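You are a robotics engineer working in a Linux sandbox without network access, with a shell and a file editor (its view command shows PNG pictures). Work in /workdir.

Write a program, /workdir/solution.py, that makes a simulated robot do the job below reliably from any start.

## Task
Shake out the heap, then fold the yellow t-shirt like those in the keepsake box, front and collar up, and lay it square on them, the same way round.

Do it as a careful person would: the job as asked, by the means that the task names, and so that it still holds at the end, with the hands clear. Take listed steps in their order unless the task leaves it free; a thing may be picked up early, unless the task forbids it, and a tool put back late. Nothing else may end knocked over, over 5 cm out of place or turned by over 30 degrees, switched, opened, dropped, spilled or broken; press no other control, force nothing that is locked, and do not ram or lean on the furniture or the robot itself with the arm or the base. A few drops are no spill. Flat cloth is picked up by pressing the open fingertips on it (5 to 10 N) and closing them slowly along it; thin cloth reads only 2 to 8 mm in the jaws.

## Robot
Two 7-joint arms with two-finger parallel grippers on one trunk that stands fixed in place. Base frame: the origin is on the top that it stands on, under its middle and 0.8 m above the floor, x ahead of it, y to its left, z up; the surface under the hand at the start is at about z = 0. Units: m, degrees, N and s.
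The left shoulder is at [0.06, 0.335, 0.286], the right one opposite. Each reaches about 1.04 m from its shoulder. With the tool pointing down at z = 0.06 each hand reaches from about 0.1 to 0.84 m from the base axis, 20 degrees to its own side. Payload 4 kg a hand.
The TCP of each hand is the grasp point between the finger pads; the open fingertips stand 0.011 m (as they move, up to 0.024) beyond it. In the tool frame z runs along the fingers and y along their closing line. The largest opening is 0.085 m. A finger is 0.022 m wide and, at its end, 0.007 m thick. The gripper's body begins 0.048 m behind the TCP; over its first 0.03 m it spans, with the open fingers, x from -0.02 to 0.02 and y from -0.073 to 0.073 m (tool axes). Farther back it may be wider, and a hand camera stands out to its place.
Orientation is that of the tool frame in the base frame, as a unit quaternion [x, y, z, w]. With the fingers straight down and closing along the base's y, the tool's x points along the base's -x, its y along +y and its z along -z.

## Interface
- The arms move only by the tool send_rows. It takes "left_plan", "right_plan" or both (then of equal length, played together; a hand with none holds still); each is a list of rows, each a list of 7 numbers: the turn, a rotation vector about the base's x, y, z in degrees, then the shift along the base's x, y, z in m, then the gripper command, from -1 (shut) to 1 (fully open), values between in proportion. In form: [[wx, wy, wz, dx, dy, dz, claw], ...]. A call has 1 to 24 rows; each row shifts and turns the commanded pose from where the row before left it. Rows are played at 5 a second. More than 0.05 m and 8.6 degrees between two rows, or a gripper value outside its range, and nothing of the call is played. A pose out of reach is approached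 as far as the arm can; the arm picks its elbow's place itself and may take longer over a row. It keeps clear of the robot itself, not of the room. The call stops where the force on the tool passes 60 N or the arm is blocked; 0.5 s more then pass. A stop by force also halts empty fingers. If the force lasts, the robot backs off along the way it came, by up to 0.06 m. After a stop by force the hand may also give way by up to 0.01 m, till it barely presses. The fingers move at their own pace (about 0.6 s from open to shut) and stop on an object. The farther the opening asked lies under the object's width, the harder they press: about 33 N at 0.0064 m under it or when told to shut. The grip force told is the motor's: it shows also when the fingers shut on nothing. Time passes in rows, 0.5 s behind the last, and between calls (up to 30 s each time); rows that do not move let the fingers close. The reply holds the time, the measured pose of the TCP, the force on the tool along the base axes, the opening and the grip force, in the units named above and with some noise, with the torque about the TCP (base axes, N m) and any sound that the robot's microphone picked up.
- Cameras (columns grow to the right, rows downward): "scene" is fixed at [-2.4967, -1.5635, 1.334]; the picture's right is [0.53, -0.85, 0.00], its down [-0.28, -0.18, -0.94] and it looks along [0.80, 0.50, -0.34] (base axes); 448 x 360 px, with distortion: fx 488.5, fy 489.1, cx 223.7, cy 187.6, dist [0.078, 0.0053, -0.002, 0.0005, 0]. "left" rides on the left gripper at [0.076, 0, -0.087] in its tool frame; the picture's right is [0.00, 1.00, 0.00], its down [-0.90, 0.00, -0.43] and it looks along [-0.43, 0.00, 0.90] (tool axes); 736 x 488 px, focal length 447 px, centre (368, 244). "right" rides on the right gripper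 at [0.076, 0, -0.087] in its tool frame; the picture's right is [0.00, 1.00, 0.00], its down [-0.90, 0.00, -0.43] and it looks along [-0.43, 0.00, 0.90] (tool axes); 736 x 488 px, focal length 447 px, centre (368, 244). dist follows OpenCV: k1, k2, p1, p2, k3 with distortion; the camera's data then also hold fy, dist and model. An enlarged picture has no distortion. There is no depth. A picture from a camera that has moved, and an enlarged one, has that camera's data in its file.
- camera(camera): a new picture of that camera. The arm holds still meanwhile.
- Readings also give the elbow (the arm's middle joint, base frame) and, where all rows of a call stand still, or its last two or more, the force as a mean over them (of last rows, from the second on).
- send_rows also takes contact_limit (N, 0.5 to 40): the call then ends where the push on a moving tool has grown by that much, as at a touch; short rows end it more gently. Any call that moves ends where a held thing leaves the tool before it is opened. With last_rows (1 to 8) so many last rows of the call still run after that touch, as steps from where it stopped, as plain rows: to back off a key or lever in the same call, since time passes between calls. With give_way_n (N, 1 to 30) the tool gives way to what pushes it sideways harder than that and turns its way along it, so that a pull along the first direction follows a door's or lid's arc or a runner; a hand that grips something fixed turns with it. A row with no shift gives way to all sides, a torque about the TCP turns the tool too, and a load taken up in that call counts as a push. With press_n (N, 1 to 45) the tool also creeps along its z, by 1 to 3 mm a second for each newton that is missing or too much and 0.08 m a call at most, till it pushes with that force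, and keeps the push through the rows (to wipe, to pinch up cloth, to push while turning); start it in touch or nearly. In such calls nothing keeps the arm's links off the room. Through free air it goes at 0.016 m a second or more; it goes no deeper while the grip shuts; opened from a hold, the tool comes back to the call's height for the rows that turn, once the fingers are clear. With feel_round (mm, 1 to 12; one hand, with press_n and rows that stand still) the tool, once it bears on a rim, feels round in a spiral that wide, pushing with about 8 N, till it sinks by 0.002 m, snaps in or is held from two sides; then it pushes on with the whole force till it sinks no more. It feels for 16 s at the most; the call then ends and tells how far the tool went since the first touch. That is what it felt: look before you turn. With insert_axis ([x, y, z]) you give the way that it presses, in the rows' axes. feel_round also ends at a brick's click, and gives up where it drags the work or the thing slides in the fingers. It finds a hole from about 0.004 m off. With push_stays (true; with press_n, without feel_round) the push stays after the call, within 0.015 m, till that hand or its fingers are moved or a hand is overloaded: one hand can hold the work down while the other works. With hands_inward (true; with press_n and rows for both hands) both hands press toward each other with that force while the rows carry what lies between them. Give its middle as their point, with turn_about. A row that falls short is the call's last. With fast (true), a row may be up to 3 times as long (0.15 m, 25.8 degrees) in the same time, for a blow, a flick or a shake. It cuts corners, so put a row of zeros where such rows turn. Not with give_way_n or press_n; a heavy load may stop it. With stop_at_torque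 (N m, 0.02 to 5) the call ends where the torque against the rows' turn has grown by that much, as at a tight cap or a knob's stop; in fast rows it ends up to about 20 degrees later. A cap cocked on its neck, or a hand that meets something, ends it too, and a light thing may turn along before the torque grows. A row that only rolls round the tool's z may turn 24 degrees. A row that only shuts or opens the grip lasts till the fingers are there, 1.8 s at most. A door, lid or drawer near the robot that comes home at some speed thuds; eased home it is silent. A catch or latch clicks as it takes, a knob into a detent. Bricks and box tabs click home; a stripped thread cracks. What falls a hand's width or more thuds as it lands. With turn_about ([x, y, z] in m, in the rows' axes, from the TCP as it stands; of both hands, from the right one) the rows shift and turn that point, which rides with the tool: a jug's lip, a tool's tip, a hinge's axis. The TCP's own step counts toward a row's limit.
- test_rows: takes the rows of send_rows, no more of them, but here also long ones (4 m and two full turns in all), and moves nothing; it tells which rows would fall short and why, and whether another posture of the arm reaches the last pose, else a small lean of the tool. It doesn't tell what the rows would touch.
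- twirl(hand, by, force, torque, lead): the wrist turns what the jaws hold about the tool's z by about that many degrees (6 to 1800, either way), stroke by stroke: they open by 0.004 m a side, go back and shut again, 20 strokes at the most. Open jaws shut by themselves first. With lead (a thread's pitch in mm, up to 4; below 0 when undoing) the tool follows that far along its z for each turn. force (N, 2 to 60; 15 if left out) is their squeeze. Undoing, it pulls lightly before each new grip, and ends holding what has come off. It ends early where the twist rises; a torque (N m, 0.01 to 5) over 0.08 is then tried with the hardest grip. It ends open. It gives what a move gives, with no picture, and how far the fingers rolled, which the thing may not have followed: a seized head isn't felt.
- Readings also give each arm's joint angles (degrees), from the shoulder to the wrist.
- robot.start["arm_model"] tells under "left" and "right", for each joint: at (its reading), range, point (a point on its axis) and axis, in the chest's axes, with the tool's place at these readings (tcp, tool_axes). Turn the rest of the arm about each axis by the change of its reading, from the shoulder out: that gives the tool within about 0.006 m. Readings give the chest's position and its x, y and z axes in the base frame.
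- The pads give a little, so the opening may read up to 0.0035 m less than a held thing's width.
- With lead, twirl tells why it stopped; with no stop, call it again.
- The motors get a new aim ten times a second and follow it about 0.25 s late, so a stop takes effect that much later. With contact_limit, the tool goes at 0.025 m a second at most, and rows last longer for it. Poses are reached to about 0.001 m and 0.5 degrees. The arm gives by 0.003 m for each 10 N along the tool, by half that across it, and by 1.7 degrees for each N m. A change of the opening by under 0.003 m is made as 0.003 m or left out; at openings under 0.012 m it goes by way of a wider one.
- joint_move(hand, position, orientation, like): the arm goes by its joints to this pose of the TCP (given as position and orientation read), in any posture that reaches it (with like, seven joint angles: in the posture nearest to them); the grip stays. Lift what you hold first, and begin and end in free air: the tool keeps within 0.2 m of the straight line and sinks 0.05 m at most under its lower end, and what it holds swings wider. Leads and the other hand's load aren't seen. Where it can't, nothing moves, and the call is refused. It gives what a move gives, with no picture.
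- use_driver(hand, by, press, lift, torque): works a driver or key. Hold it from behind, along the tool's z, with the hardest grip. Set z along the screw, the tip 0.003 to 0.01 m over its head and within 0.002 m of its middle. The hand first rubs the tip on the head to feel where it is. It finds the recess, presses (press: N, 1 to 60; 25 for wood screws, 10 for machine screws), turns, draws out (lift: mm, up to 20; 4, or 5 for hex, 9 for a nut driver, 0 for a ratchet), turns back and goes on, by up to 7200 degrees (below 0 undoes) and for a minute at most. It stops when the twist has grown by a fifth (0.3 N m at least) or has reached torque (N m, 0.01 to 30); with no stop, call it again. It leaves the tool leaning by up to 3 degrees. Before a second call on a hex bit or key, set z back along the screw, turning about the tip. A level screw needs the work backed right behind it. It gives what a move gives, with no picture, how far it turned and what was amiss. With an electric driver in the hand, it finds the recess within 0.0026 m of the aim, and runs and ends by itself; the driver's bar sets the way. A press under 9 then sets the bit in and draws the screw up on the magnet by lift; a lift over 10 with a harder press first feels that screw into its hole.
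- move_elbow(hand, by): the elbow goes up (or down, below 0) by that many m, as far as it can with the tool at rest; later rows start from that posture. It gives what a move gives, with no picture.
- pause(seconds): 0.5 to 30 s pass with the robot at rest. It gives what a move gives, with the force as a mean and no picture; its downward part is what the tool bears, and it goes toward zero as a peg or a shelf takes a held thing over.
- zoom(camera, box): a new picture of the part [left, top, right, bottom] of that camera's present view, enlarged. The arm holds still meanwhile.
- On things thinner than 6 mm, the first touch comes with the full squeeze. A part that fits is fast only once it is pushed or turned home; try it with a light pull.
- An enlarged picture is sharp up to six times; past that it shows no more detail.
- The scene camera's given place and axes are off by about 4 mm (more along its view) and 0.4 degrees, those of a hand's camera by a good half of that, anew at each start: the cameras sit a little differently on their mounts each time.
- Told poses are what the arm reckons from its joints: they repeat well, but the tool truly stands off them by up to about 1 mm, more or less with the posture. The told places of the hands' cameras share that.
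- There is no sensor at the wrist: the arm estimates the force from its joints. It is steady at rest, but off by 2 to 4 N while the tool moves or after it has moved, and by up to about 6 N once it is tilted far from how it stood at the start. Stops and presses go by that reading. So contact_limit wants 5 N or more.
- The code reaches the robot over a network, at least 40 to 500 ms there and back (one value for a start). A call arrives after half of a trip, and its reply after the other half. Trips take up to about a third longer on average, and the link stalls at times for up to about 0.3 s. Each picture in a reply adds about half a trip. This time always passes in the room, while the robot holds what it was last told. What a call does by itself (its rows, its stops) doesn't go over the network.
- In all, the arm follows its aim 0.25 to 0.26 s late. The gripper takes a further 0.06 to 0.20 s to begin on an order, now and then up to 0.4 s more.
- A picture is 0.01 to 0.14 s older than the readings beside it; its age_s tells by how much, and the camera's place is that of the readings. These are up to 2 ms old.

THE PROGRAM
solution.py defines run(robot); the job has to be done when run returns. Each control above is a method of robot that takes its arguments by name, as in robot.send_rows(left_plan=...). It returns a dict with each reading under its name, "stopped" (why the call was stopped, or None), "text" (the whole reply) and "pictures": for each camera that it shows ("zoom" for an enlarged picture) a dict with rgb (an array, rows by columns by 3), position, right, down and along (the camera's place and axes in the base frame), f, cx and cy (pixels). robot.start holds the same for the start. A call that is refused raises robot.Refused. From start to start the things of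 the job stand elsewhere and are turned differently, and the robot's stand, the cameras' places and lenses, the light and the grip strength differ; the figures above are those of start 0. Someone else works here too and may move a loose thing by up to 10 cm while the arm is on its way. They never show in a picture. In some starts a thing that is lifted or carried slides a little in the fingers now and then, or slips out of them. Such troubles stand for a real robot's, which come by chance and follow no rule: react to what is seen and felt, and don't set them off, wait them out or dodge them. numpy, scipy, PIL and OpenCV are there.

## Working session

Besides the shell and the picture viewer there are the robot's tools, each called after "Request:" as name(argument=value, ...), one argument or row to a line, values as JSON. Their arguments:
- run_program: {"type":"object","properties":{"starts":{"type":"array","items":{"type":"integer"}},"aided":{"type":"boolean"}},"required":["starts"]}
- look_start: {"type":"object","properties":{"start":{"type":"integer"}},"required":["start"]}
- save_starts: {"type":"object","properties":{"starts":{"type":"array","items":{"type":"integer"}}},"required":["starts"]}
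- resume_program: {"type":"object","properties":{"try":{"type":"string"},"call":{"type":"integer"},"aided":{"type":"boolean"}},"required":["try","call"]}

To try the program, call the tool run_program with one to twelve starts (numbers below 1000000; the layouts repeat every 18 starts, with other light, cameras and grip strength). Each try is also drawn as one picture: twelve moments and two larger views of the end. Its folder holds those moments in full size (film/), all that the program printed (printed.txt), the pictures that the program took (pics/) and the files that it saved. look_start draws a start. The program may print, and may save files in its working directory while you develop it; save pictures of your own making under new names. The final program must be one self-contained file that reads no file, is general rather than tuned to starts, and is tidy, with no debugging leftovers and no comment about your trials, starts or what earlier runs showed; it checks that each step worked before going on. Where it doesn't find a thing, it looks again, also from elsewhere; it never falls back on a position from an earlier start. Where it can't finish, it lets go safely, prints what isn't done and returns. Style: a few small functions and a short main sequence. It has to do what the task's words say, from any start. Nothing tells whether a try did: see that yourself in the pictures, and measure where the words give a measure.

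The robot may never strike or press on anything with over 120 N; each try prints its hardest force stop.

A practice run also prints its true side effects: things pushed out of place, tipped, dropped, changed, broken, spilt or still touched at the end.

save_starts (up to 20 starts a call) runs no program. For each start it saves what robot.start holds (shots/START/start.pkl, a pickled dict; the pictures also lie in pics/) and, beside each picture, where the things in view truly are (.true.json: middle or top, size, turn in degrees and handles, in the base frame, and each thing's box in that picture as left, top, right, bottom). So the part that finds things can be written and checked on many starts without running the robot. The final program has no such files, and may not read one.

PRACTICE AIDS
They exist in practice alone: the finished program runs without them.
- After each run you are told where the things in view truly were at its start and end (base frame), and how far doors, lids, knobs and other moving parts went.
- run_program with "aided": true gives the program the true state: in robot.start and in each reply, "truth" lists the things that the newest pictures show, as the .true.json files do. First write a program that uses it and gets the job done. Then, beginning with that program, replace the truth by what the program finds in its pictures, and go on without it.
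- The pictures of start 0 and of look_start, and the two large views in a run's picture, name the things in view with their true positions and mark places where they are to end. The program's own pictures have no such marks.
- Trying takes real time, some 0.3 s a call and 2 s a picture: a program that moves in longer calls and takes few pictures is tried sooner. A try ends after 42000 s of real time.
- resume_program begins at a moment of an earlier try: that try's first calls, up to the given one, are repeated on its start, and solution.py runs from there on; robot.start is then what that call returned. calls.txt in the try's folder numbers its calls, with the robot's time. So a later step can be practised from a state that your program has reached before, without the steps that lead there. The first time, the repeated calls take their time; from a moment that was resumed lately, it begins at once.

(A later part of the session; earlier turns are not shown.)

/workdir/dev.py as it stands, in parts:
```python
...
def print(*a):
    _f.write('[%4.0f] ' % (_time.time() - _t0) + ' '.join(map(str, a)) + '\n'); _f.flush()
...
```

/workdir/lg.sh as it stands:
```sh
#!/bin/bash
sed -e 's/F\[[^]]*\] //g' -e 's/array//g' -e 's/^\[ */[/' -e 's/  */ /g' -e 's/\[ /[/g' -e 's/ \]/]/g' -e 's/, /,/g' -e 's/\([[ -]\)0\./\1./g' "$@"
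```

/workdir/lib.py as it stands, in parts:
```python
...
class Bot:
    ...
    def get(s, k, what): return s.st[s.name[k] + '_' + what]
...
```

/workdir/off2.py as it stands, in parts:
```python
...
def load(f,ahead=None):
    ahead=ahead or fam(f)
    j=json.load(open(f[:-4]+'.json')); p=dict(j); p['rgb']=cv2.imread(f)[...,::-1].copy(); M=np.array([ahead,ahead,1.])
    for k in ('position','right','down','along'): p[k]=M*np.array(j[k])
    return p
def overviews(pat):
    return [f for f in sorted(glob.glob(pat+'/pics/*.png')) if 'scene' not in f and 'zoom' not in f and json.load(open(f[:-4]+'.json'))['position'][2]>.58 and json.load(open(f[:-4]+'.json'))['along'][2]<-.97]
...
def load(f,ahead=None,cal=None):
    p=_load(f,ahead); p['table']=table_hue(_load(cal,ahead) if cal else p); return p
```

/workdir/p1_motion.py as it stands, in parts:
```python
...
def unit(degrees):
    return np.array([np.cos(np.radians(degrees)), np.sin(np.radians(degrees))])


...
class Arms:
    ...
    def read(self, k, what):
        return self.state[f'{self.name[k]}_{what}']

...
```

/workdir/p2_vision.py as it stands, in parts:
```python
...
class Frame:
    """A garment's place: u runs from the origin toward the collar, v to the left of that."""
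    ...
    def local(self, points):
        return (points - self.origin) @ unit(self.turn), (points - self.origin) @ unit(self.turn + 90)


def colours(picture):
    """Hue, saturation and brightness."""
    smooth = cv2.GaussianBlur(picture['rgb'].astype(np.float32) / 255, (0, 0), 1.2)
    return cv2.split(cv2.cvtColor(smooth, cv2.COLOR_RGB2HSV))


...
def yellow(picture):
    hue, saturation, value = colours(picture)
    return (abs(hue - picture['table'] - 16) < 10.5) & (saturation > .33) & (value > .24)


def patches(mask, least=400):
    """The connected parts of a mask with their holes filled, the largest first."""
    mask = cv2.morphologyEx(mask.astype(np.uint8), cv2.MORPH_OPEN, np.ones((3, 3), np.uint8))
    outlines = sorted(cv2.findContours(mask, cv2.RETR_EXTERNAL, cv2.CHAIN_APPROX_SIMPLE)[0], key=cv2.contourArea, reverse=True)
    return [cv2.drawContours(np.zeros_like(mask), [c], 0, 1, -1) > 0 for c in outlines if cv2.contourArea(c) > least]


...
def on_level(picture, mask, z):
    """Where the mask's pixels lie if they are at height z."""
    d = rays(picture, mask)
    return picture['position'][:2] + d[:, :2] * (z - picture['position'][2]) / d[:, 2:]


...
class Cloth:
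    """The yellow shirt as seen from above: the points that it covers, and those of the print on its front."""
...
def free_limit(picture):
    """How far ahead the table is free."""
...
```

View /workdir/my/a.png

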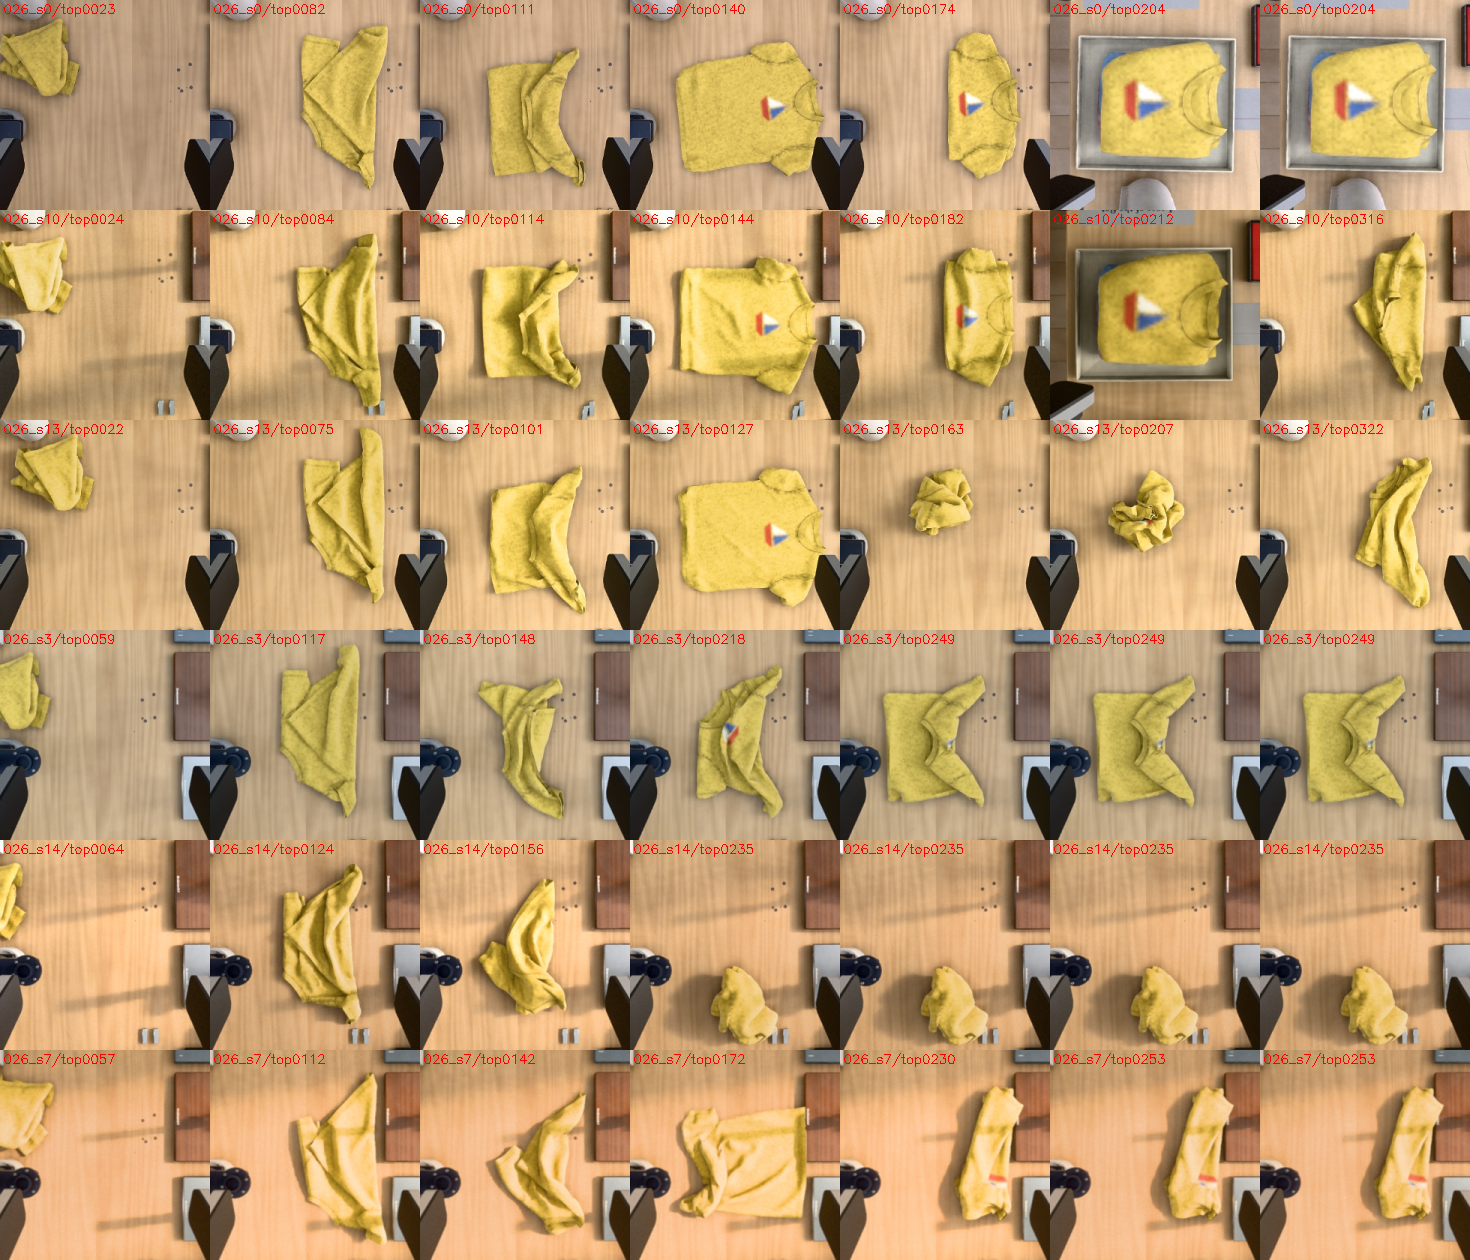

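```bash
cd /workdir && ./lg.sh runs/026_start13/log.txt | grep -n -B4 -A2 -E 'FAILED' | cut -c1-330 | head -30; echo; ./lg.sh runs/026_start10/log.txt | grep -B7 -A2 -E 'FAILED' | cut -c1-300; echo;  ./lg.sh runs/026_start7/log.txt | grep -B2 -A2 -E 'FAILED' | cut -c1-300; python3 - <<'E'
import json,glob
for f in glob.glob('shots/0/pics/*.true.json')+glob.glob('start0/pics/*.true.json'):
    for t in json.load(open(f)) if isinstance(json.load(open(f)),list) else json.load(open(f)).get('things',[]):
        if 'box' in t.get('name','') or 'folded' in t.get('name',''): print(f,t)
E
```

```text
61-[1084] hover:174 t 136.2 +1:[.316 .16 .04][-89 0 0] gap0.03 q[52,28,24,131,-25,26,81] -1:[.319 -.091 .04][91 0 0] gap0.03 q[176,-52,110,125,65,55,-14]
62-[1089] pinch:182 t 137.2 +1:[.316 .159 .002][-89 0 0] gap0.0305 q[45,33,16,133,-31,17,87] -1:[.321 -.092 .002][91 0 0] gap0.0305 q[175,-63,108,126,76,61,-23]
63-[1112] >> jaws 0 [(1,0.0053,9.6),(-1,0.006,8.4)] None
64-[1139] carry:511 t 141.6 +1:[.449 .19 .212][-90 0 0] gap0.0047 q[44,20,33,99,-12,65,83] -1:[.45 -.07 .212][90 0 0] gap0.0027 q[170,-52,93,89,52,89,13]
65:[1167] carry:511 FAILED a move fell short (out of reach) t 144.3 +1:[.312 .188 .038][-90 0 0] gap0.0047 q[47,26,22,135,-25,23,87] -1:[.324 -.068 .046][90 0 0] gap0.0027 q[175,-71,91,121,74,79,-25]
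66-[1167] goal {1: ([.28 ,0.189,0.009,-90. ,-.841,0.54]),-1: ([.28 ,-.069,0.009,90. ,0. ,0.])} ['right hand out of reach,approached as far as the arm can: row 9 (row 9: joint 1 at its end (1 is at the shoulder); short by .015 m and .0 degrees)',"left joints allow a turn about the tool's z of: [190.0,-320.0]","right joints allow 
67-[1167] Trying again,because a move fell short (out of reach)
--
79-[1439] pinch:182 t 175.3 +1:[.302 .12 .012][-41 0 0] gap0.0505 q[52,32,15,130,-25,20,26] -1:[.442 -.159 .257][91 0 87] gap0.0853 q[120,-120,59,114,49,63,45]
80-[1481] >> jaws 0 [(1,0.0047,2.0)] None
81-[1533] lift:568 t 181.3 +1:[.304 .01 .519][-75 16 -58] gap0.0045 q[68,-26,28,110,-29,46,49] -1:[.442 -.159 .257][91 0 87] gap0.0853 q[120,-120,59,114,49,63,45]
82-[1570] take_lowest:578 t 184.8 +1:[.304 .01 .519][-75 16 -58] gap0.0045 q[68,-26,28,110,-29,46,49] -1:[.449 -.164 .25][91 -1 90] gap0.0853 q[119,-122,62,112,46,62,50]
83:[1581] take_lowest:578 FAILED a move fell short (stopped in row 2 (right hand): the arm was blocked (upper arm on something outside); the commanded pose is now the measured one) t 185.8 +1:[.304 .01 .519][-75 16 -58] gap0.0045 q[68,-26,28,110,-29,46,50] -1:[.44 -.156 .251][91 -2 90] gap0.0853 q[119,-122,63,113,45,61,50]
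84-[1581] goal {-1: ([.32 ,-.167,0.25 ,90. ,0. ,90.])} ["right joints allow a turn about the tool's z of: [330.0,-130.0]",'the right upper arm leant on something,up to 63 N','head pan,tilt: [31.9,68.8]','hardest press of base,trunk or arm so far: 63 N','stops so far: 2','stopped in row 2 (right hand): the arm was blocked (upper 
85-[1581] Trying again,because a move fell short (stopped in row 2 (right hand): the arm was blocked (upper arm on something outside); the commanded pose is now the measured one)

[1721] >> fault it is not square on the pile
[1721] Doing it again,because it is not square on the pile
[1723] leave_box:426 t 216.5 +1:[.3 .482 .361][0 0 0] gap0.0851 q[6,-6,35,97,3,88,28] -1:[.32 .151 .25][0 0 30] gap0.0851 q[8,33,-66,99,25,40,-78]
[1726] overview:491 t 220.6 +1:[.361 .459 .231][0 0 0] gap0.0851 q[7,6,33,111,-4,63,28] -1:[.261 .049 .487][90 0 25] gap0.0851 q[-8,32,-112,73,34,90,-1]
[1730] find_shirt:500 t 225.0 +1:[-. .577 .318][0 25 0] gap0.0851 q[-2,-58,56,105,26,95,55] -1:[.261 .049 .487][90 0 25] gap0.0851 q[-8,32,-112,73,34,90,-1]
[1731] >> find_hem None
[1731] >> inside [.083 .58]
[1734] lift:561 FAILED a move fell short (stopped in row 9 (right hand): the arm was blocked (upper arm on something outside); the commanded pose is now the measured one) t 229.5 +1:[-. .577 .318][0 25 0] gap0.0851 q[-2,-58,56,105,26,95,55] -1:[.442 -.151 .267][91 -1 87] gap0.0851 q[-54,120,-124,112
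[1734] goal {-1: ([.45 ,-.167,0.25 ,90. ,0. ,90.])} ["right joints allow a turn about the tool's z of: [330.0,-140.0]",'the right upper arm leant on something,up to 124 N','hardest press of base,trunk or arm so far: 123 N','stops so far: 1','stopped in row 9 (right hand): the arm was blocked (upper 
[1734] Trying again,because a move fell short (stopped in row 9 (right hand): the arm was blocked (upper arm on something outside); the commanded pose is now the measured one)

[1702] >> inside [.323 -.095]
[1706] hover:174 t 236.7 +1:[.43 .229 .041][-130 0 0] gap0.0403 q[23,-63,-108,92,-63,73,-69] -1:[.318 -.1 .04][54 0 0] gap0.0395 q[-9,-42,-141,105,-36,46,12]
[1711] pinch:182 FAILED a move fell short (out of reach) t 237.7 +1:[.438 .222 .009][-130 1 -1] gap0.0452 q[22,-66,-109,94,-67,69,-67] -1:[.32 -.1 .][54 0 0] gap0.0399 q[-11,-46,-144,106,-40,41,16]
[1711] goal {1: ([.43 ,0.228,-.003,-130.157,0. ,0.]),-1: ([.319,-.101,-.003,53.956,0. ,0.])} ["left joints allow a turn about the tool's z of: [190.0,-210.0]","right joints allow a turn about the tool's z of: [110.0,-280.0]"]
[1711] Trying again,because a move fell short (out of reach)
```

```bash
cd /workdir && cat > post.py <<'E'
import sys,re
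for l in open(sys.argv[1]):
    m=re.match(r'\[ *\d+\] (\w+):\d+ .*?t ([\d.]+) ',l)
    if not m: continue
    P=re.findall(r'[+-]1:\[([^\]]*)\]\[([^\]]*)\].*? q\[([^\]]*)\]',l)
    if len(sys.argv)>2 and not float(sys.argv[2])<=float(m[2])<=float(sys.argv[3]): continue
    f=lambda p:' '.join('%d'%round(float(x)*100) for x in p[0].split())+'|'+' '.join(p[1].split())+'|'+p[2].replace(' ','')
    cur=[f(p) for p in P]
    print(m[1][:9],m[2].split('.')[0],*[c if c!=o else '=' for c,o in zip(cur,globals().get('old',[0,0]))],sep='  '); old=cur
E
python3 post.py runs/026_start13/log.txt 0 186; echo; python3 post.py runs/026_start3/log.txt 45 150; ls shots 2>/dev/null | head -30 | tr '\n' ' '
```

```text
find_box  8  30 48 36|0 0 0|-14,-5,16,97,2,88,30  30 -48 36|0 0 0|27,-10,50,98,7,88,22
find_box  11  -2 55 37|0 25 0|-14,-47,59,98,16,100,71  -2 -55 37|0 25 0|8,-67,37,98,29,114,36
find_box  15  30 48 36|0 0 0|-15,-5,15,97,1,88,30  30 -48 36|0 0 0|23,-9,47,98,6,88,24
ready  17  34 24 24|0 0 0|5,2,-13,114,1,65,-18  34 -24 24|0 0 0|35,1,18,114,0,65,-17
overview  21  36 46 23|0 0 0|-17,6,7,110,-1,64,25  26 5 49|90 0 26|51,0,2,74,-17,85,39
overview  22  36 46 23|0 0 0|-17,6,7,111,-1,63,25  26 5 49|90 0 25|51,1,2,74,-16,86,39
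lift  26  =  45 -17 25|90 0 90|120,-67,128,112,-41,61,140
hover  29  18 20 10|-49 -10 11|27,16,-27,135,9,45,-12  =
lift  34  18 20 1|-50 -9 10|37,33,-16,141,22,22,-23  =
pinch  35  =  =
lift  41  30 1 52|-75 16 -58|18,-20,3,109,-55,64,73  =
take_lowe  45  =  45 -17 25|90 0 90|120,-67,128,112,-41,61,139
take_lowe  46  =  32 -17 25|89 1 90|108,-65,130,134,-39,54,151
take_lowe  48  31 1 47|-75 16 -58|19,-19,4,118,-59,58,82  33 -4 23|91 -1 90|124,-82,118,140,-61,24,169
open_by_c  52  30 9 41|-60 0 -50|14,-9,15,114,-49,80,72  30 -3 40|60 0 50|68,-14,45,114,-42,61,55
open_by_c  56  45 23 25|-90 0 -90|-34,53,-5,105,-60,98,159  30 5 63|75 16 58|64,-16,20,85,-27,59,36
take_lowe  57  45 23 25|-89 1 -90|-34,52,-5,106,-60,98,159  30 5 63|75 16 58|64,-16,20,85,-27,58,36
take_lowe  59  32 23 25|-90 1 -90|-52,50,-13,126,-46,86,170  30 5 63|75 16 58|64,-16,20,85,-27,59,36
take_lowe  61  28 3 23|-90 -13 -72|-20,37,-25,138,-74,61,158  30 5 62|75 16 58|64,-16,20,88,-27,56,37
open_by_c  66  26 23 34|-60 0 -50|-44,-3,-6,121,-37,97,106  26 -12 34|60 0 51|69,-29,55,128,-30,58,59
carry  69  40 23 2|-60 0 -50|-32,53,-11,120,-53,46,135  40 -12 2|60 0 50|134,-68,130,128,-12,11,86
release  71  40 29 11|-60 0 -50|-37,40,-6,115,-42,63,124  40 -18 11|60 0 50|122,-52,125,125,-15,31,86
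overview  75  36 46 23|0 0 0|-10,6,15,111,-2,63,26  26 5 49|90 0 26|93,-1,43,76,-16,85,39
hover  79  24 22 4|-54 -7 9|30,26,-8,138,14,29,4  42 -14 4|80 0 0|55,39,40,113,-38,42,88
pinch  80  24 22 0|-54 -6 9|32,33,-4,139,17,19,1  42 -14 0|79 0 0|52,43,35,114,-42,36,90
open_by_s  85  28 17 40|-90 0 -35|10,-13,14,108,-32,88,96  28 -10 40|90 0 35|68,-20,39,108,-19,71,64
open_by_s  88  28 22 40|-90 0 -35|8,-12,22,106,-30,94,104  28 -15 40|90 0 35|67,-24,44,108,-16,75,68
carry  95  40 19 2|-90 -20 -35|7,51,20,107,-51,67,138  40 -12 2|90 -20 35|152,-60,135,108,3,41,83
release  97  42 23 12|-90 -20 -35|5,42,25,99,-42,81,130  43 -16 12|90 -20 35|145,-50,130,101,-1,58,83
overview  101  36 46 23|0 0 0|36,11,71,112,-12,65,40  26 5 49|90 0 26|134,12,106,76,-34,93,55
ready  105  34 24 24|0 0 0|66,0,49,115,0,65,-17  34 -24 24|0 0 0|95,28,108,116,-27,75,23
hover  108  19 13 4|-3 -10 1|71,27,31,139,-39,32,-3  18 -8 4|-3 -10 0|104,52,79,134,-63,67,15
pinch  109  19 13 0|-3 -10 0|66,33,24,140,-51,26,8  18 -8 0|-3 -10 1|99,56,73,135,-70,65,20
carry  113  30 14 38|0 -10 0|76,6,50,86,-9,99,-26  30 -8 38|0 -10 0|96,26,90,81,-28,108,-10
carry  117  48 14 36|0 0 0|55,24,52,69,-19,95,-7  48 -8 36|0 0 0|65,35,72,63,-34,103,-4
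carry  121  14 14 1|0 -21 0|63,36,25,140,-52,35,10  14 -8 1|0 -15 0|95,44,55,137,-65,52,13
release  124  16 14 12|0 -21 1|73,17,40,131,-26,57,-14  16 -8 13|0 -15 0|107,28,73,128,-39,64,-9
overview  127  36 46 23|0 0 0|33,10,66,111,-10,65,38  26 5 49|90 0 25|147,-13,78,76,3,84,24
ready  132  34 24 24|0 0 0|62,0,45,115,0,64,-18  34 -24 24|0 0 0|106,-3,87,116,3,64,-20
hover  136  32 16 4|-89 0 0|52,28,24,131,-25,26,81  32 -9 4|91 0 0|176,-52,110,125,65,55,-14
pinch  137  32 16 0|-89 0 0|45,33,16,133,-31,17,87  32 -9 0|91 0 0|175,-63,108,126,76,61,-23
carry  141  45 19 21|-90 0 0|44,20,33,99,-12,65,83  45 -7 21|90 0 0|170,-52,93,89,52,89,13
carry  144  31 19 4|-90 0 0|47,26,22,135,-25,23,87  32 -7 5|90 0 0|175,-71,91,121,74,79,-25
release  146  =  32 -7 17|90 0 0|172,-60,78,112,58,88,-17
put_down  150  =  34 -30 30|0 0 1|108,-34,64,108,29,88,-49
put_down  155  28 15 39|0 0 0|61,-5,20,92,2,93,-42  34 -30 30|0 0 0|108,-33,64,108,30,88,-49
put_down  157  24 6 6|0 0 0|66,24,12,127,-10,29,-46  =
release  159  24 6 18|0 0 0|69,10,15,117,-3,53,-53  =
overview  163  36 46 23|0 0 0|27,9,59,112,-8,64,35  26 5 49|90 1 25|165,-30,64,76,31,90,0
lift  167  36 46 23|0 0 0|27,8,59,112,-8,64,34  44 -16 26|91 0 87|120,-120,59,114,49,63,45
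hover  169  30 12 10|-41 0 0|62,19,26,126,-13,38,14  =
lift  174  30 12 1|-41 0 0|52,32,16,130,-25,20,26  =
pinch  175  30 12 1|-41 0 0|52,32,15,130,-25,20,26  =
lift  181  30 1 52|-75 16 -58|68,-26,28,110,-29,46,49  =
take_lowe  184  =  45 -16 25|91 -1 90|119,-122,62,112,46,62,50
take_lowe  185  30 1 52|-75 16 -58|68,-26,28,110,-29,46,50  44 -16 25|91 -2 90|119,-122,63,113,45,61,50

ready  54  34 24 24|0 -1 0|7,-19,-149,94,-10,70,26  34 -24 24|0 0 0|8,-19,-147,95,-10,70,26
overview  58  24 46 23|0 0 0|44,-7,-152,110,-4,64,-15  26 5 49|90 0 26|-4,-20,-120,59,-4,88,-32
overview  59  24 46 23|0 0 0|44,-7,-152,110,-4,64,-14  26 5 49|90 0 25|-4,-20,-120,58,-4,89,-32
lift  62  =  45 -17 25|90 0 90|51,-82,-105,85,18,59,-107
hover  66  6 17 10|-53 -6 8|-16,-18,-128,135,-17,45,27  45 -17 25|90 0 90|51,-82,-106,85,18,59,-107
lift  71  6 17 1|-54 -6 8|-33,-34,-146,142,-42,24,50  =
pinch  72  6 17 1|-54 -6 8|-33,-34,-147,142,-42,24,50  =
lift  78  31 1 52|-75 16 -58|31,2,-138,95,60,66,-80  =
take_lowe  82  30 1 52|-75 16 -58|36,2,-134,96,61,67,-80  =
take_lowe  85  =  32 -17 25|90 0 90|64,-81,-104,111,19,47,-113
take_lowe  88  30 1 46|-75 16 -58|36,1,-132,105,64,60,-90  32 -5 23|90 0 90|50,-89,-101,116,19,26,-115
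open_by_c  92  30 9 40|-61 0 -50|36,-11,-134,96,43,73,-64  30 -3 40|60 0 50|43,-19,-108,95,31,59,-47
open_by_c  96  45 23 25|-90 0 -90|46,-69,-134,81,44,78,-126  30 5 63|75 15 58|44,-8,-101,71,34,64,-47
take_lowe  97  =  30 5 63|75 15 58|45,-7,-101,71,34,64,-47
take_lowe  100  32 23 25|-90 0 -90|58,-62,-134,106,44,72,-139  =
take_lowe  103  28 6 23|-90 0 -90|46,-70,-122,125,63,40,-160  30 5 61|75 15 58|50,-6,-99,76,39,61,-52
open_by_c  107  26 23 34|-60 0 -50|62,-15,-130,106,38,80,-84  26 -12 34|60 0 50|63,-16,-108,110,40,63,-70
carry  111  34 23 2|-61 0 -50|40,-59,-146,109,31,38,-105  34 -12 2|60 0 50|33,-63,-135,113,30,22,-95
release  113  34 29 11|-61 0 -50|46,-48,-147,104,28,55,-100  34 -18 11|60 0 50|40,-48,-136,112,30,40,-91
overview  117  24 46 23|0 0 0|47,-8,-149,110,-4,64,-14  26 5 49|90 0 25|-8,-18,-129,58,0,89,-34
hover  122  19 22 4|-49 0 0|-4,-26,-147,137,-37,24,19  35 -15 4|90 0 0|-6,-41,-147,105,-30,44,-36
pinch  123  18 22 0|-49 0 -1|-13,-33,-159,139,-49,14,30  35 -15 0|91 0 0|-8,-45,-150,106,-35,38,-33
open_by_s  129  28 17 40|-90 0 -35|65,-35,-73,92,-7,76,-52  28 -10 40|90 0 35|43,-9,-118,91,26,75,-77
open_by_s  134  28 22 40|-90 0 -35|70,-38,-71,90,-8,81,-55  28 -15 40|90 0 35|49,-8,-122,91,28,80,-85
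carry  141  34 19 2|-90 -20 -35|37,-74,-113,92,-29,62,-62  34 -12 2|90 -20 35|14,-58,-148,93,14,50,-91
release  143  37 23 12|-90 -20 -35|41,-66,-107,83,-22,76,-64  36 -16 12|90 -20 35|18,-49,-147,86,14,66,-89
overview  148  24 46 23|0 0 0|68,-11,-123,109,-10,65,-7  26 5 49|90 0 25|-14,-16,-140,58,5,89,-38
0 1 10 11 12 13 14 15 16 17 2 3 4 5 6 7 8 9 
```

```bash
cd /workdir && cat off2.py; ls runs/026_start0/pics | tr '\n' ' ' | sed 's/[0-9]*_[a-z]*.json //g'; echo; ls runs/026_start10/pics | tr '\n' ' ' | sed 's/[0-9]*_[a-z]*.json //g'; echo; ls runs/026_start14/pics | tr '\n' ' ' | sed 's/[0-9]*_[a-z]*.json //g'; echo; python3 - <<'E'
import json,glob
for f in glob.glob('shots/0/**/*.true.json',recursive=True):
    d=json.load(open(f)); L=d if isinstance(d,list) else [v for v in d.values() if isinstance(v,list)][0]
    for t in L:
        if any(w in str(t.get('name')) for w in ('keepsake','folded')): print(f[-20:],{k:v for k,v in t.items() if k!='box'})
E
```

```text
import json,glob,sys
exec(open('/workdir/p1_motion.py').read()+open('/workdir/p2_vision.py').read())
np.set_printoptions(precision=3, suppress=True, linewidth=200)
def fam(f):
    import re
    return -1 if int(re.search(r'start(\d+)',f).group(1))%18 in (1,2,3,7,11,14,15) else 1
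def load(f,ahead=None):
    ahead=ahead or fam(f)
    j=json.load(open(f[:-4]+'.json')); p=dict(j); p['rgb']=cv2.imread(f)[...,::-1].copy(); M=np.array([ahead,ahead,1.])
    for k in ('position','right','down','along'): p[k]=M*np.array(j[k])
    return p
def overviews(pat):
    return [f for f in sorted(glob.glob(pat+'/pics/*.png')) if 'scene' not in f and 'zoom' not in f and json.load(open(f[:-4]+'.json'))['position'][2]>.58 and json.load(open(f[:-4]+'.json'))['along'][2]<-.97]
_load=load
def load(f,ahead=None,cal=None):
    p=_load(f,ahead); p['table']=table_hue(_load(cal,ahead) if cal else p); return p
000_left.png 000_right.png 000_scene.png 006_left.png 007_right.png 012_right.png 015_right.png 027_right.png 030_right.png 039_left.png 041_left.png 051_right.png 066_right.png 081_right.png 094_left.png 096_left.png 100_right.png 113_left.png 
000_left.png 000_right.png 000_scene.png 006_left.png 007_right.png 012_right.png 015_right.png 027_right.png 030_right.png 039_left.png 041_left.png 051_right.png 066_right.png 081_right.png 094_left.png 096_left.png 100_right.png 114_left.png 117_right.png 120_left.png 128_right.png 131_left.png 143_right.png 145_right.png 152_left.png 155_left.png 163_right.png 
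000_left.png 000_right.png 000_scene.png 006_left.png 007_right.png 028_left.png 030_left.png 042_left.png 045_left.png 054_right.png 056_right.png 066_left.png 080_left.png 092_left.png 094_left.png 102_right.png 104_right.png 107_right.png 109_right.png 111_right.png 113_right.png 123_left.png 134_left.png 136_left.png 144_right.png 146_right.png 148_right.png 150_right.png 153_right.png 155_right.png 
```

```bash
cd /workdir && cat > pilev.py <<'E'
import sys
exec(open('off2.py').read())
def pile_view(f,origin,turn,top=.045,S=.3,px=.0008,cal=None):
    p=load(f,cal=cal); n=int(S/px); g=(np.arange(n)-n/2)*px
    U,V=np.meshgrid(g,-g); fr=Frame(origin,turn)
    P=fr.origin+U[...,None]*unit(turn)+V[...,None]*unit(turn+90)
    d=np.dstack([P,U*0+top+.012])-p['position']; w=d@p['along']
    im=cv2.remap(p['rgb'],(p['cx']+p['f']*(d@p['right'])/w).astype(np.float32),(p['cy']+p['f']*(d@p['down'])/w).astype(np.float32),cv2.INTER_CUBIC)[...,::-1].copy()
    for m,c in((0,(255,0,0)),(.015,(0,0,255))):
        a,b=int((.0995+m)/px),int((.09+m)/px); cv2.rectangle(im,(n//2-a,n//2-b),(n//2+a,n//2+b),c,1)
    cv2.line(im,(n-40,n//2),(n,n//2),(255,0,0),1)
    c=Cloth(p,top+.012); lo,hi=np.percentile(fr.local(c.points),[.1,99.9],axis=1); mk=fr.local(c.mark)[1]
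    txt='u%+.0f %+.0f v%+.0f %+.0f fill%.2f mk%+.0f'%(lo[0]*1e3+99.5,hi[0]*1e3-99.5,lo[1]*1e3+90,hi[1]*1e3-90,c.area/np.prod(hi-lo),(mk.min()+mk.max())*500 if len(mk) else 0)
    cv2.putText(im,txt,(3,n-6),0,.45,(0,0,200),1); cv2.putText(im,f[5:].replace('/pics/',' ')[:-4],(3,13),0,.45,(0,0,200),1); print(f,txt)
    return im
E
python3 - <<'E'
exec(open('pilev.py').read())
a=pile_view('runs/026_start0/pics/113_left.png',(.076,.515),.18,.047,cal='runs/026_start0/pics/006_left.png')
b=pile_view('runs/026_start10/pics/114_left.png',(.03,.575),1.18,.043,cal='runs/026_start10/pics/006_left.png')
c=pile_view('runs/026_start10/pics/094_left.png',(.03,.575),1.18,.022,cal='runs/026_start10/pics/006_left.png') if 0 else cv2.resize(cv2.imread('runs/026_start10/pics/094_left.png')[:,124:612],a.shape[:2])
top=np.hstack([a,b,c])
r=[cv2.resize(cv2.imread('runs/026_start14/pics/%s_right.png'%n),(375,249)) for n in ('102','104','107','109','144','146')]
cv2.imwrite('my/a.png',np.vstack([top,np.hstack(r[:3]),np.hstack(r[3:])]))
E
find shots/0 start0 -name '*.true.json' | head; grep -l keepsake $(find shots -name '*.true.json') | head -20 | tr '\n' ' '
```

```text
runs/026_start0/pics/113_left.png u+9 +5 v+3 +4 fill0.88 mk+3
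runs/026_start10/pics/114_left.png u-24 +20 v+5 +5 fill0.86 mk+2
shots/0/pics/000_scene.true.json
shots/0/pics/000_right.true.json
shots/0/pics/000_left.true.jsonTraceback (most recent call last):
  File "<stdin>", line 7, in <module>
    return _nx.concatenate(arrs, 0, dtype=dtype, casting=casting)
           ~~~~~~~~~~~~~~~^^^^^^^^^^^^^^^^^^^^^^^^^^^^^^^^^^^^^^^
ValueError: all the input array dimensions except for the concatenation axis must match exactly, but along dimension 1, the array at index 0 has size 1122 and the array at index 1 has size 1125
```

View /workdir/my/a.png

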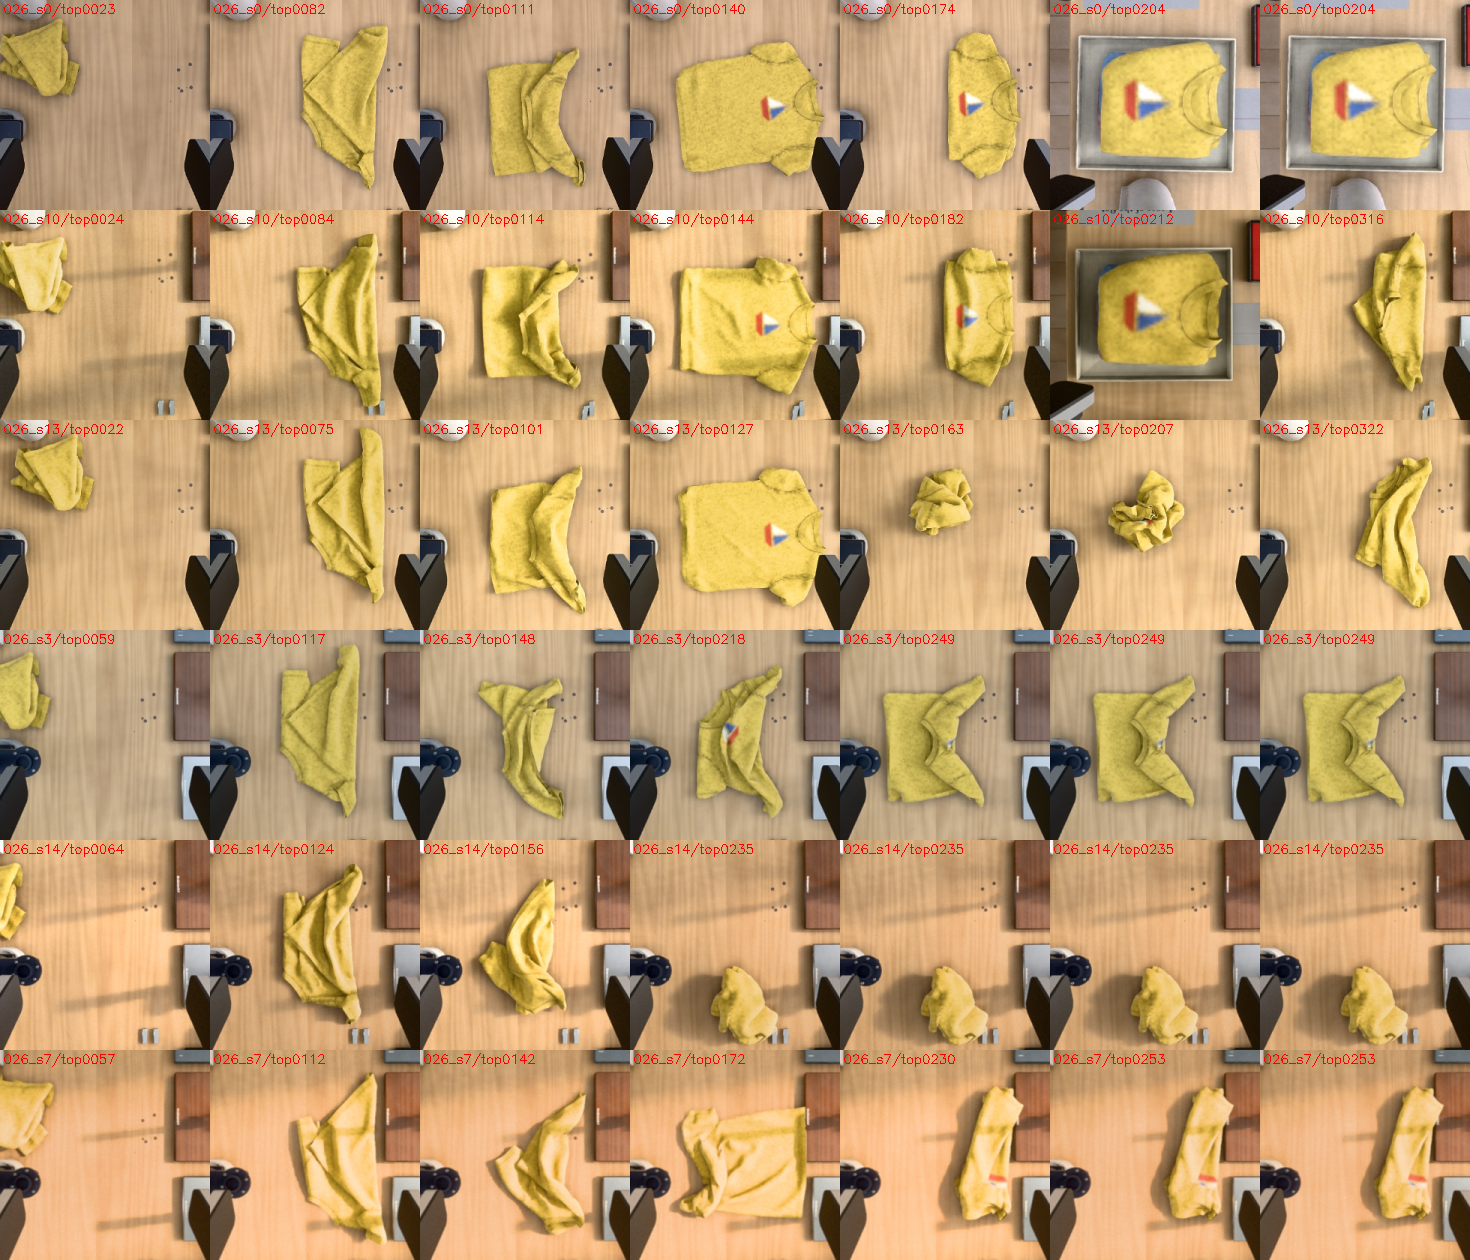

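```bash
cd /workdir && rm my/a.png; python3 - <<'E'
exec(open('pilev.py').read())
a=pile_view('runs/026_start0/pics/113_left.png',(.076,.515),.18,.047,cal='runs/026_start0/pics/006_left.png')
b=pile_view('runs/026_start10/pics/114_left.png',(.03,.575),1.18,.043,cal='runs/026_start10/pics/006_left.png')
c=cv2.resize(cv2.imread('runs/026_start10/pics/094_left.png')[:,124:612],a.shape[:2])
top=np.hstack([a,b,c]); w=a.shape[1]
r=[cv2.resize(cv2.imread('runs/026_start14/pics/%s_right.png'%n),(w,249)) for n in ('102','104','107','109','144','146')]
cv2.imwrite('my/a.png',np.vstack([top,np.hstack(r[:3]),np.hstack(r[3:])]))
E
```

```text
runs/026_start0/pics/113_left.png u+9 +5 v+3 +4 fill0.88 mk+3
runs/026_start10/pics/114_left.png u-24 +20 v+5 +5 fill0.86 mk+2
```

View /workdir/my/a.png

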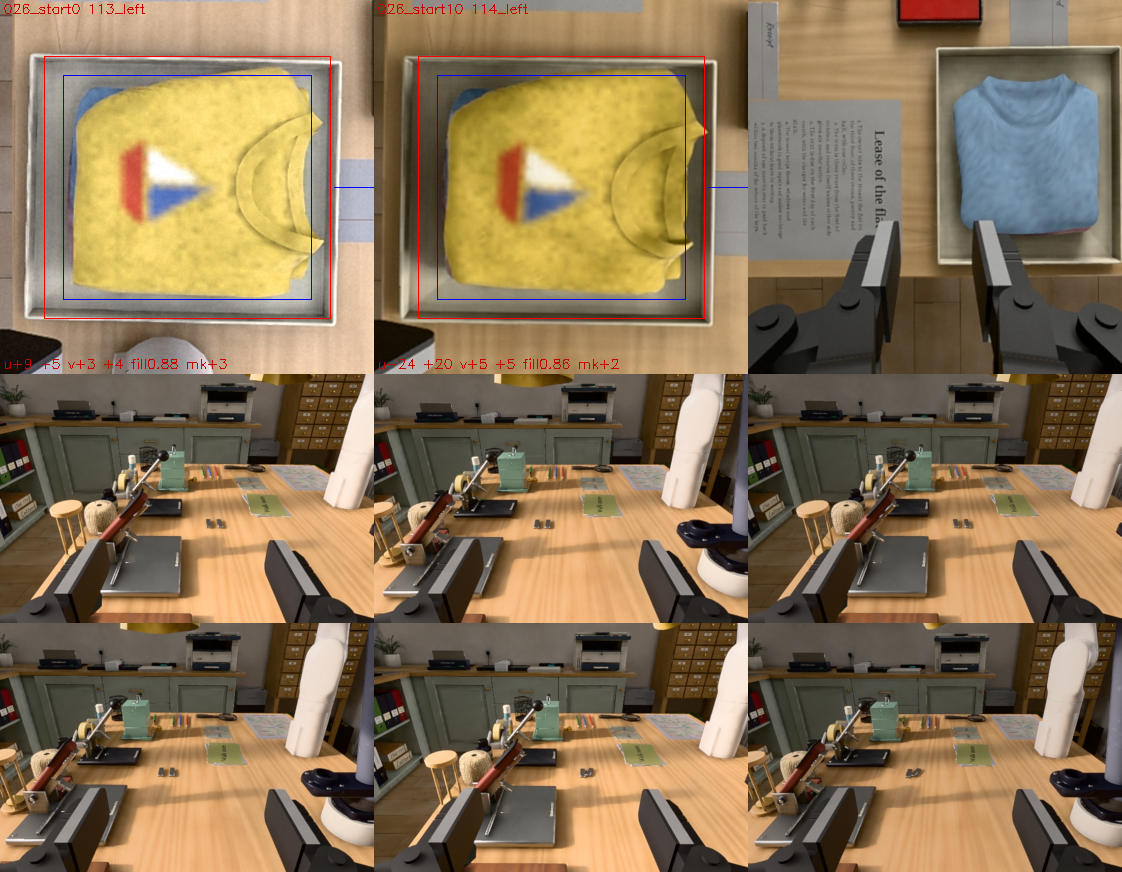

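```bash
cd /workdir
python3 - <<'E'
exec(open('off2.py').read())
fs=[overviews('runs/026_start%d'%s)[0] for s in (0,10,13,3,14,7)]+[overviews(d)[0] for d in sorted(glob.glob('runs/025_start*'))]
for f in fs:
    p=load(f); h,s,v=colours(p); al=np.ones(h.shape,bool); x,y=on_level(p,al,.008).T; h,s,v=h.ravel(),s.ravel(),v.ravel()
    true={0:.543,10:.493,13:.543,16:.543,6:.543}.get(int(f.split('start')[1].split('/')[0]),.443)
    o=(x>true+.015)&(x<true+.04)&(y>.12)&(y<.26); t=(x>.28)&(x<true-.02)&(y>.05)&(y<.3)
    q=lambda a:np.percentile(a,[3,50,97]).round(2)
    print(f[5:17],'tab',round(p['table']),'T',q(h[t]-p['table']).round(),q(s[t]),q(v[t]),'O',q(h[o]-p['table']).round(),q(s[o]),q(v[o]),round(free_limit(p),3))
for f,c in (('runs/026_start0/pics/113_left.png','runs/026_start0/pics/006_left.png'),('runs/026_start10/pics/114_left.png','runs/026_start10/pics/006_left.png')):
    p=load(f,cal=c); h,s,v=colours(p); m=patches(yellow(p))[0]; core=cv2.erode(m.astype(np.uint8),np.ones((25,25),np.uint8))>0
    print(p['table'],'core',np.percentile(h[core],[10,50,90]),np.percentile(s[core],[10,50,90]),np.percentile(v[core],[10,50,90]),'rim',np.percentile(s[m&~core],[2,10,30,50]))
    r=np.nonzero(m)[0].max(); c0=int(np.nonzero(m[r])[0].mean()); print([(round(h[i,c0]),round(float(s[i,c0]),2),round(float(v[i,c0]),2)) for i in range(r-45,r+6,5)])
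E
```

```text
026_start0/p tab 30 T [-2. -0.  0.] [0.3  0.32 0.35] [0.72 0.78 0.85] O [-22. -18. -16.] [0.24 0.31 0.34] [0.42 0.47 0.5 ] 0.54
026_start10/ tab 35 T [-2. -0.  6.] [0.33 0.41 0.45] [0.63 0.97 1.  ] O [-13. -12. -11.] [0.35 0.41 0.54] [0.44 0.61 0.71] 0.49
026_start13/ tab 34 T [-2. -0.  0.] [0.36 0.4  0.42] [0.74 0.85 0.9 ] O [-13. -12. -11.] [0.27 0.36 0.41] [0.46 0.55 0.6 ] 0.545
026_start3/p tab 35 T [-2. -1.  0.] [0.27 0.3  0.32] [0.68 0.75 0.8 ] O [-22. -18. -16.] [0.21 0.29 0.33] [0.4  0.44 0.48] 0.44
026_start14/ tab 31 T [-2. -0.  1.] [0.4  0.43 0.46] [0.62 0.83 0.95] O [-12. -10.  -8.] [0.43 0.48 0.6 ] [0.39 0.48 0.62] 0.45
026_start7/p tab 28 T [-1.  0.  3.] [0.42 0.46 0.5 ] [0.66 0.87 0.9 ] O [-7. -7. -6.] [0.48 0.58 0.64] [0.39 0.56 0.62] 0.595
025_start10/ tab 34 T [-2. -1.  1.] [0.37 0.42 0.45] [0.53 0.82 0.91] O [-13. -12. -10.] [0.36 0.42 0.54] [0.37 0.52 0.6 ] 0.49
025_start11/ tab 30 T [-2. -0.  1.] [0.33 0.36 0.38] [0.66 0.78 0.83] O [-18. -15. -13.] [0.3  0.36 0.41] [0.4  0.46 0.5 ] 0.44
025_start14/ tab 31 T [-2. -0.  1.] [0.4  0.43 0.46] [0.63 0.83 0.95] O [-11. -10.  -8.] [0.43 0.48 0.6 ] [0.39 0.48 0.62] 0.45
025_start16/ tab 39 T [-2. -0.  1.] [0.25 0.29 0.31] [0.75 0.83 0.89] O [-25. -20. -18.] [0.14 0.22 0.28] [0.46 0.54 0.58] 0.545
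025_start3/p tab 35 T [-2. -1.  0.] [0.27 0.3  0.32] [0.68 0.76 0.81] O [-22. -18. -16.] [0.21 0.29 0.34] [0.4  0.45 0.48] 0.44
29.831642 core [45.093 47.038 47.642] [0.499 0.547 0.569] [0.83  0.928 0.983] rim [0.358 0.438 0.506 0.533]
[(47, 0.56, 0.92), (47, 0.57, 0.9), (48, 0.56, 0.93), (47, 0.57, 0.88), (47, 0.58, 0.84), (47, 0.58, 0.83), (47, 0.58, 0.84), (48, 0.58, 0.83), (48, 0.6, 0.77), (46, 0.35, 0.74), (41, 0.06, 0.69)]
33.84484 core [43.397 46.471 47.353] [0.471 0.654 0.719] [0.594 0.786 0.895] rim [0.331 0.347 0.4   0.548]
[(47, 0.45, 0.44), (133, 0.04, 0.3), (43, 0.32, 0.3), (43, 0.3, 0.33), (43, 0.29, 0.34), (44, 0.29, 0.33), (44, 0.3, 0.33), (45, 0.33, 0.28), (42, 0.42, 0.23), (44, 0.33, 0.31), (37, 0.46, 0.35)]
```

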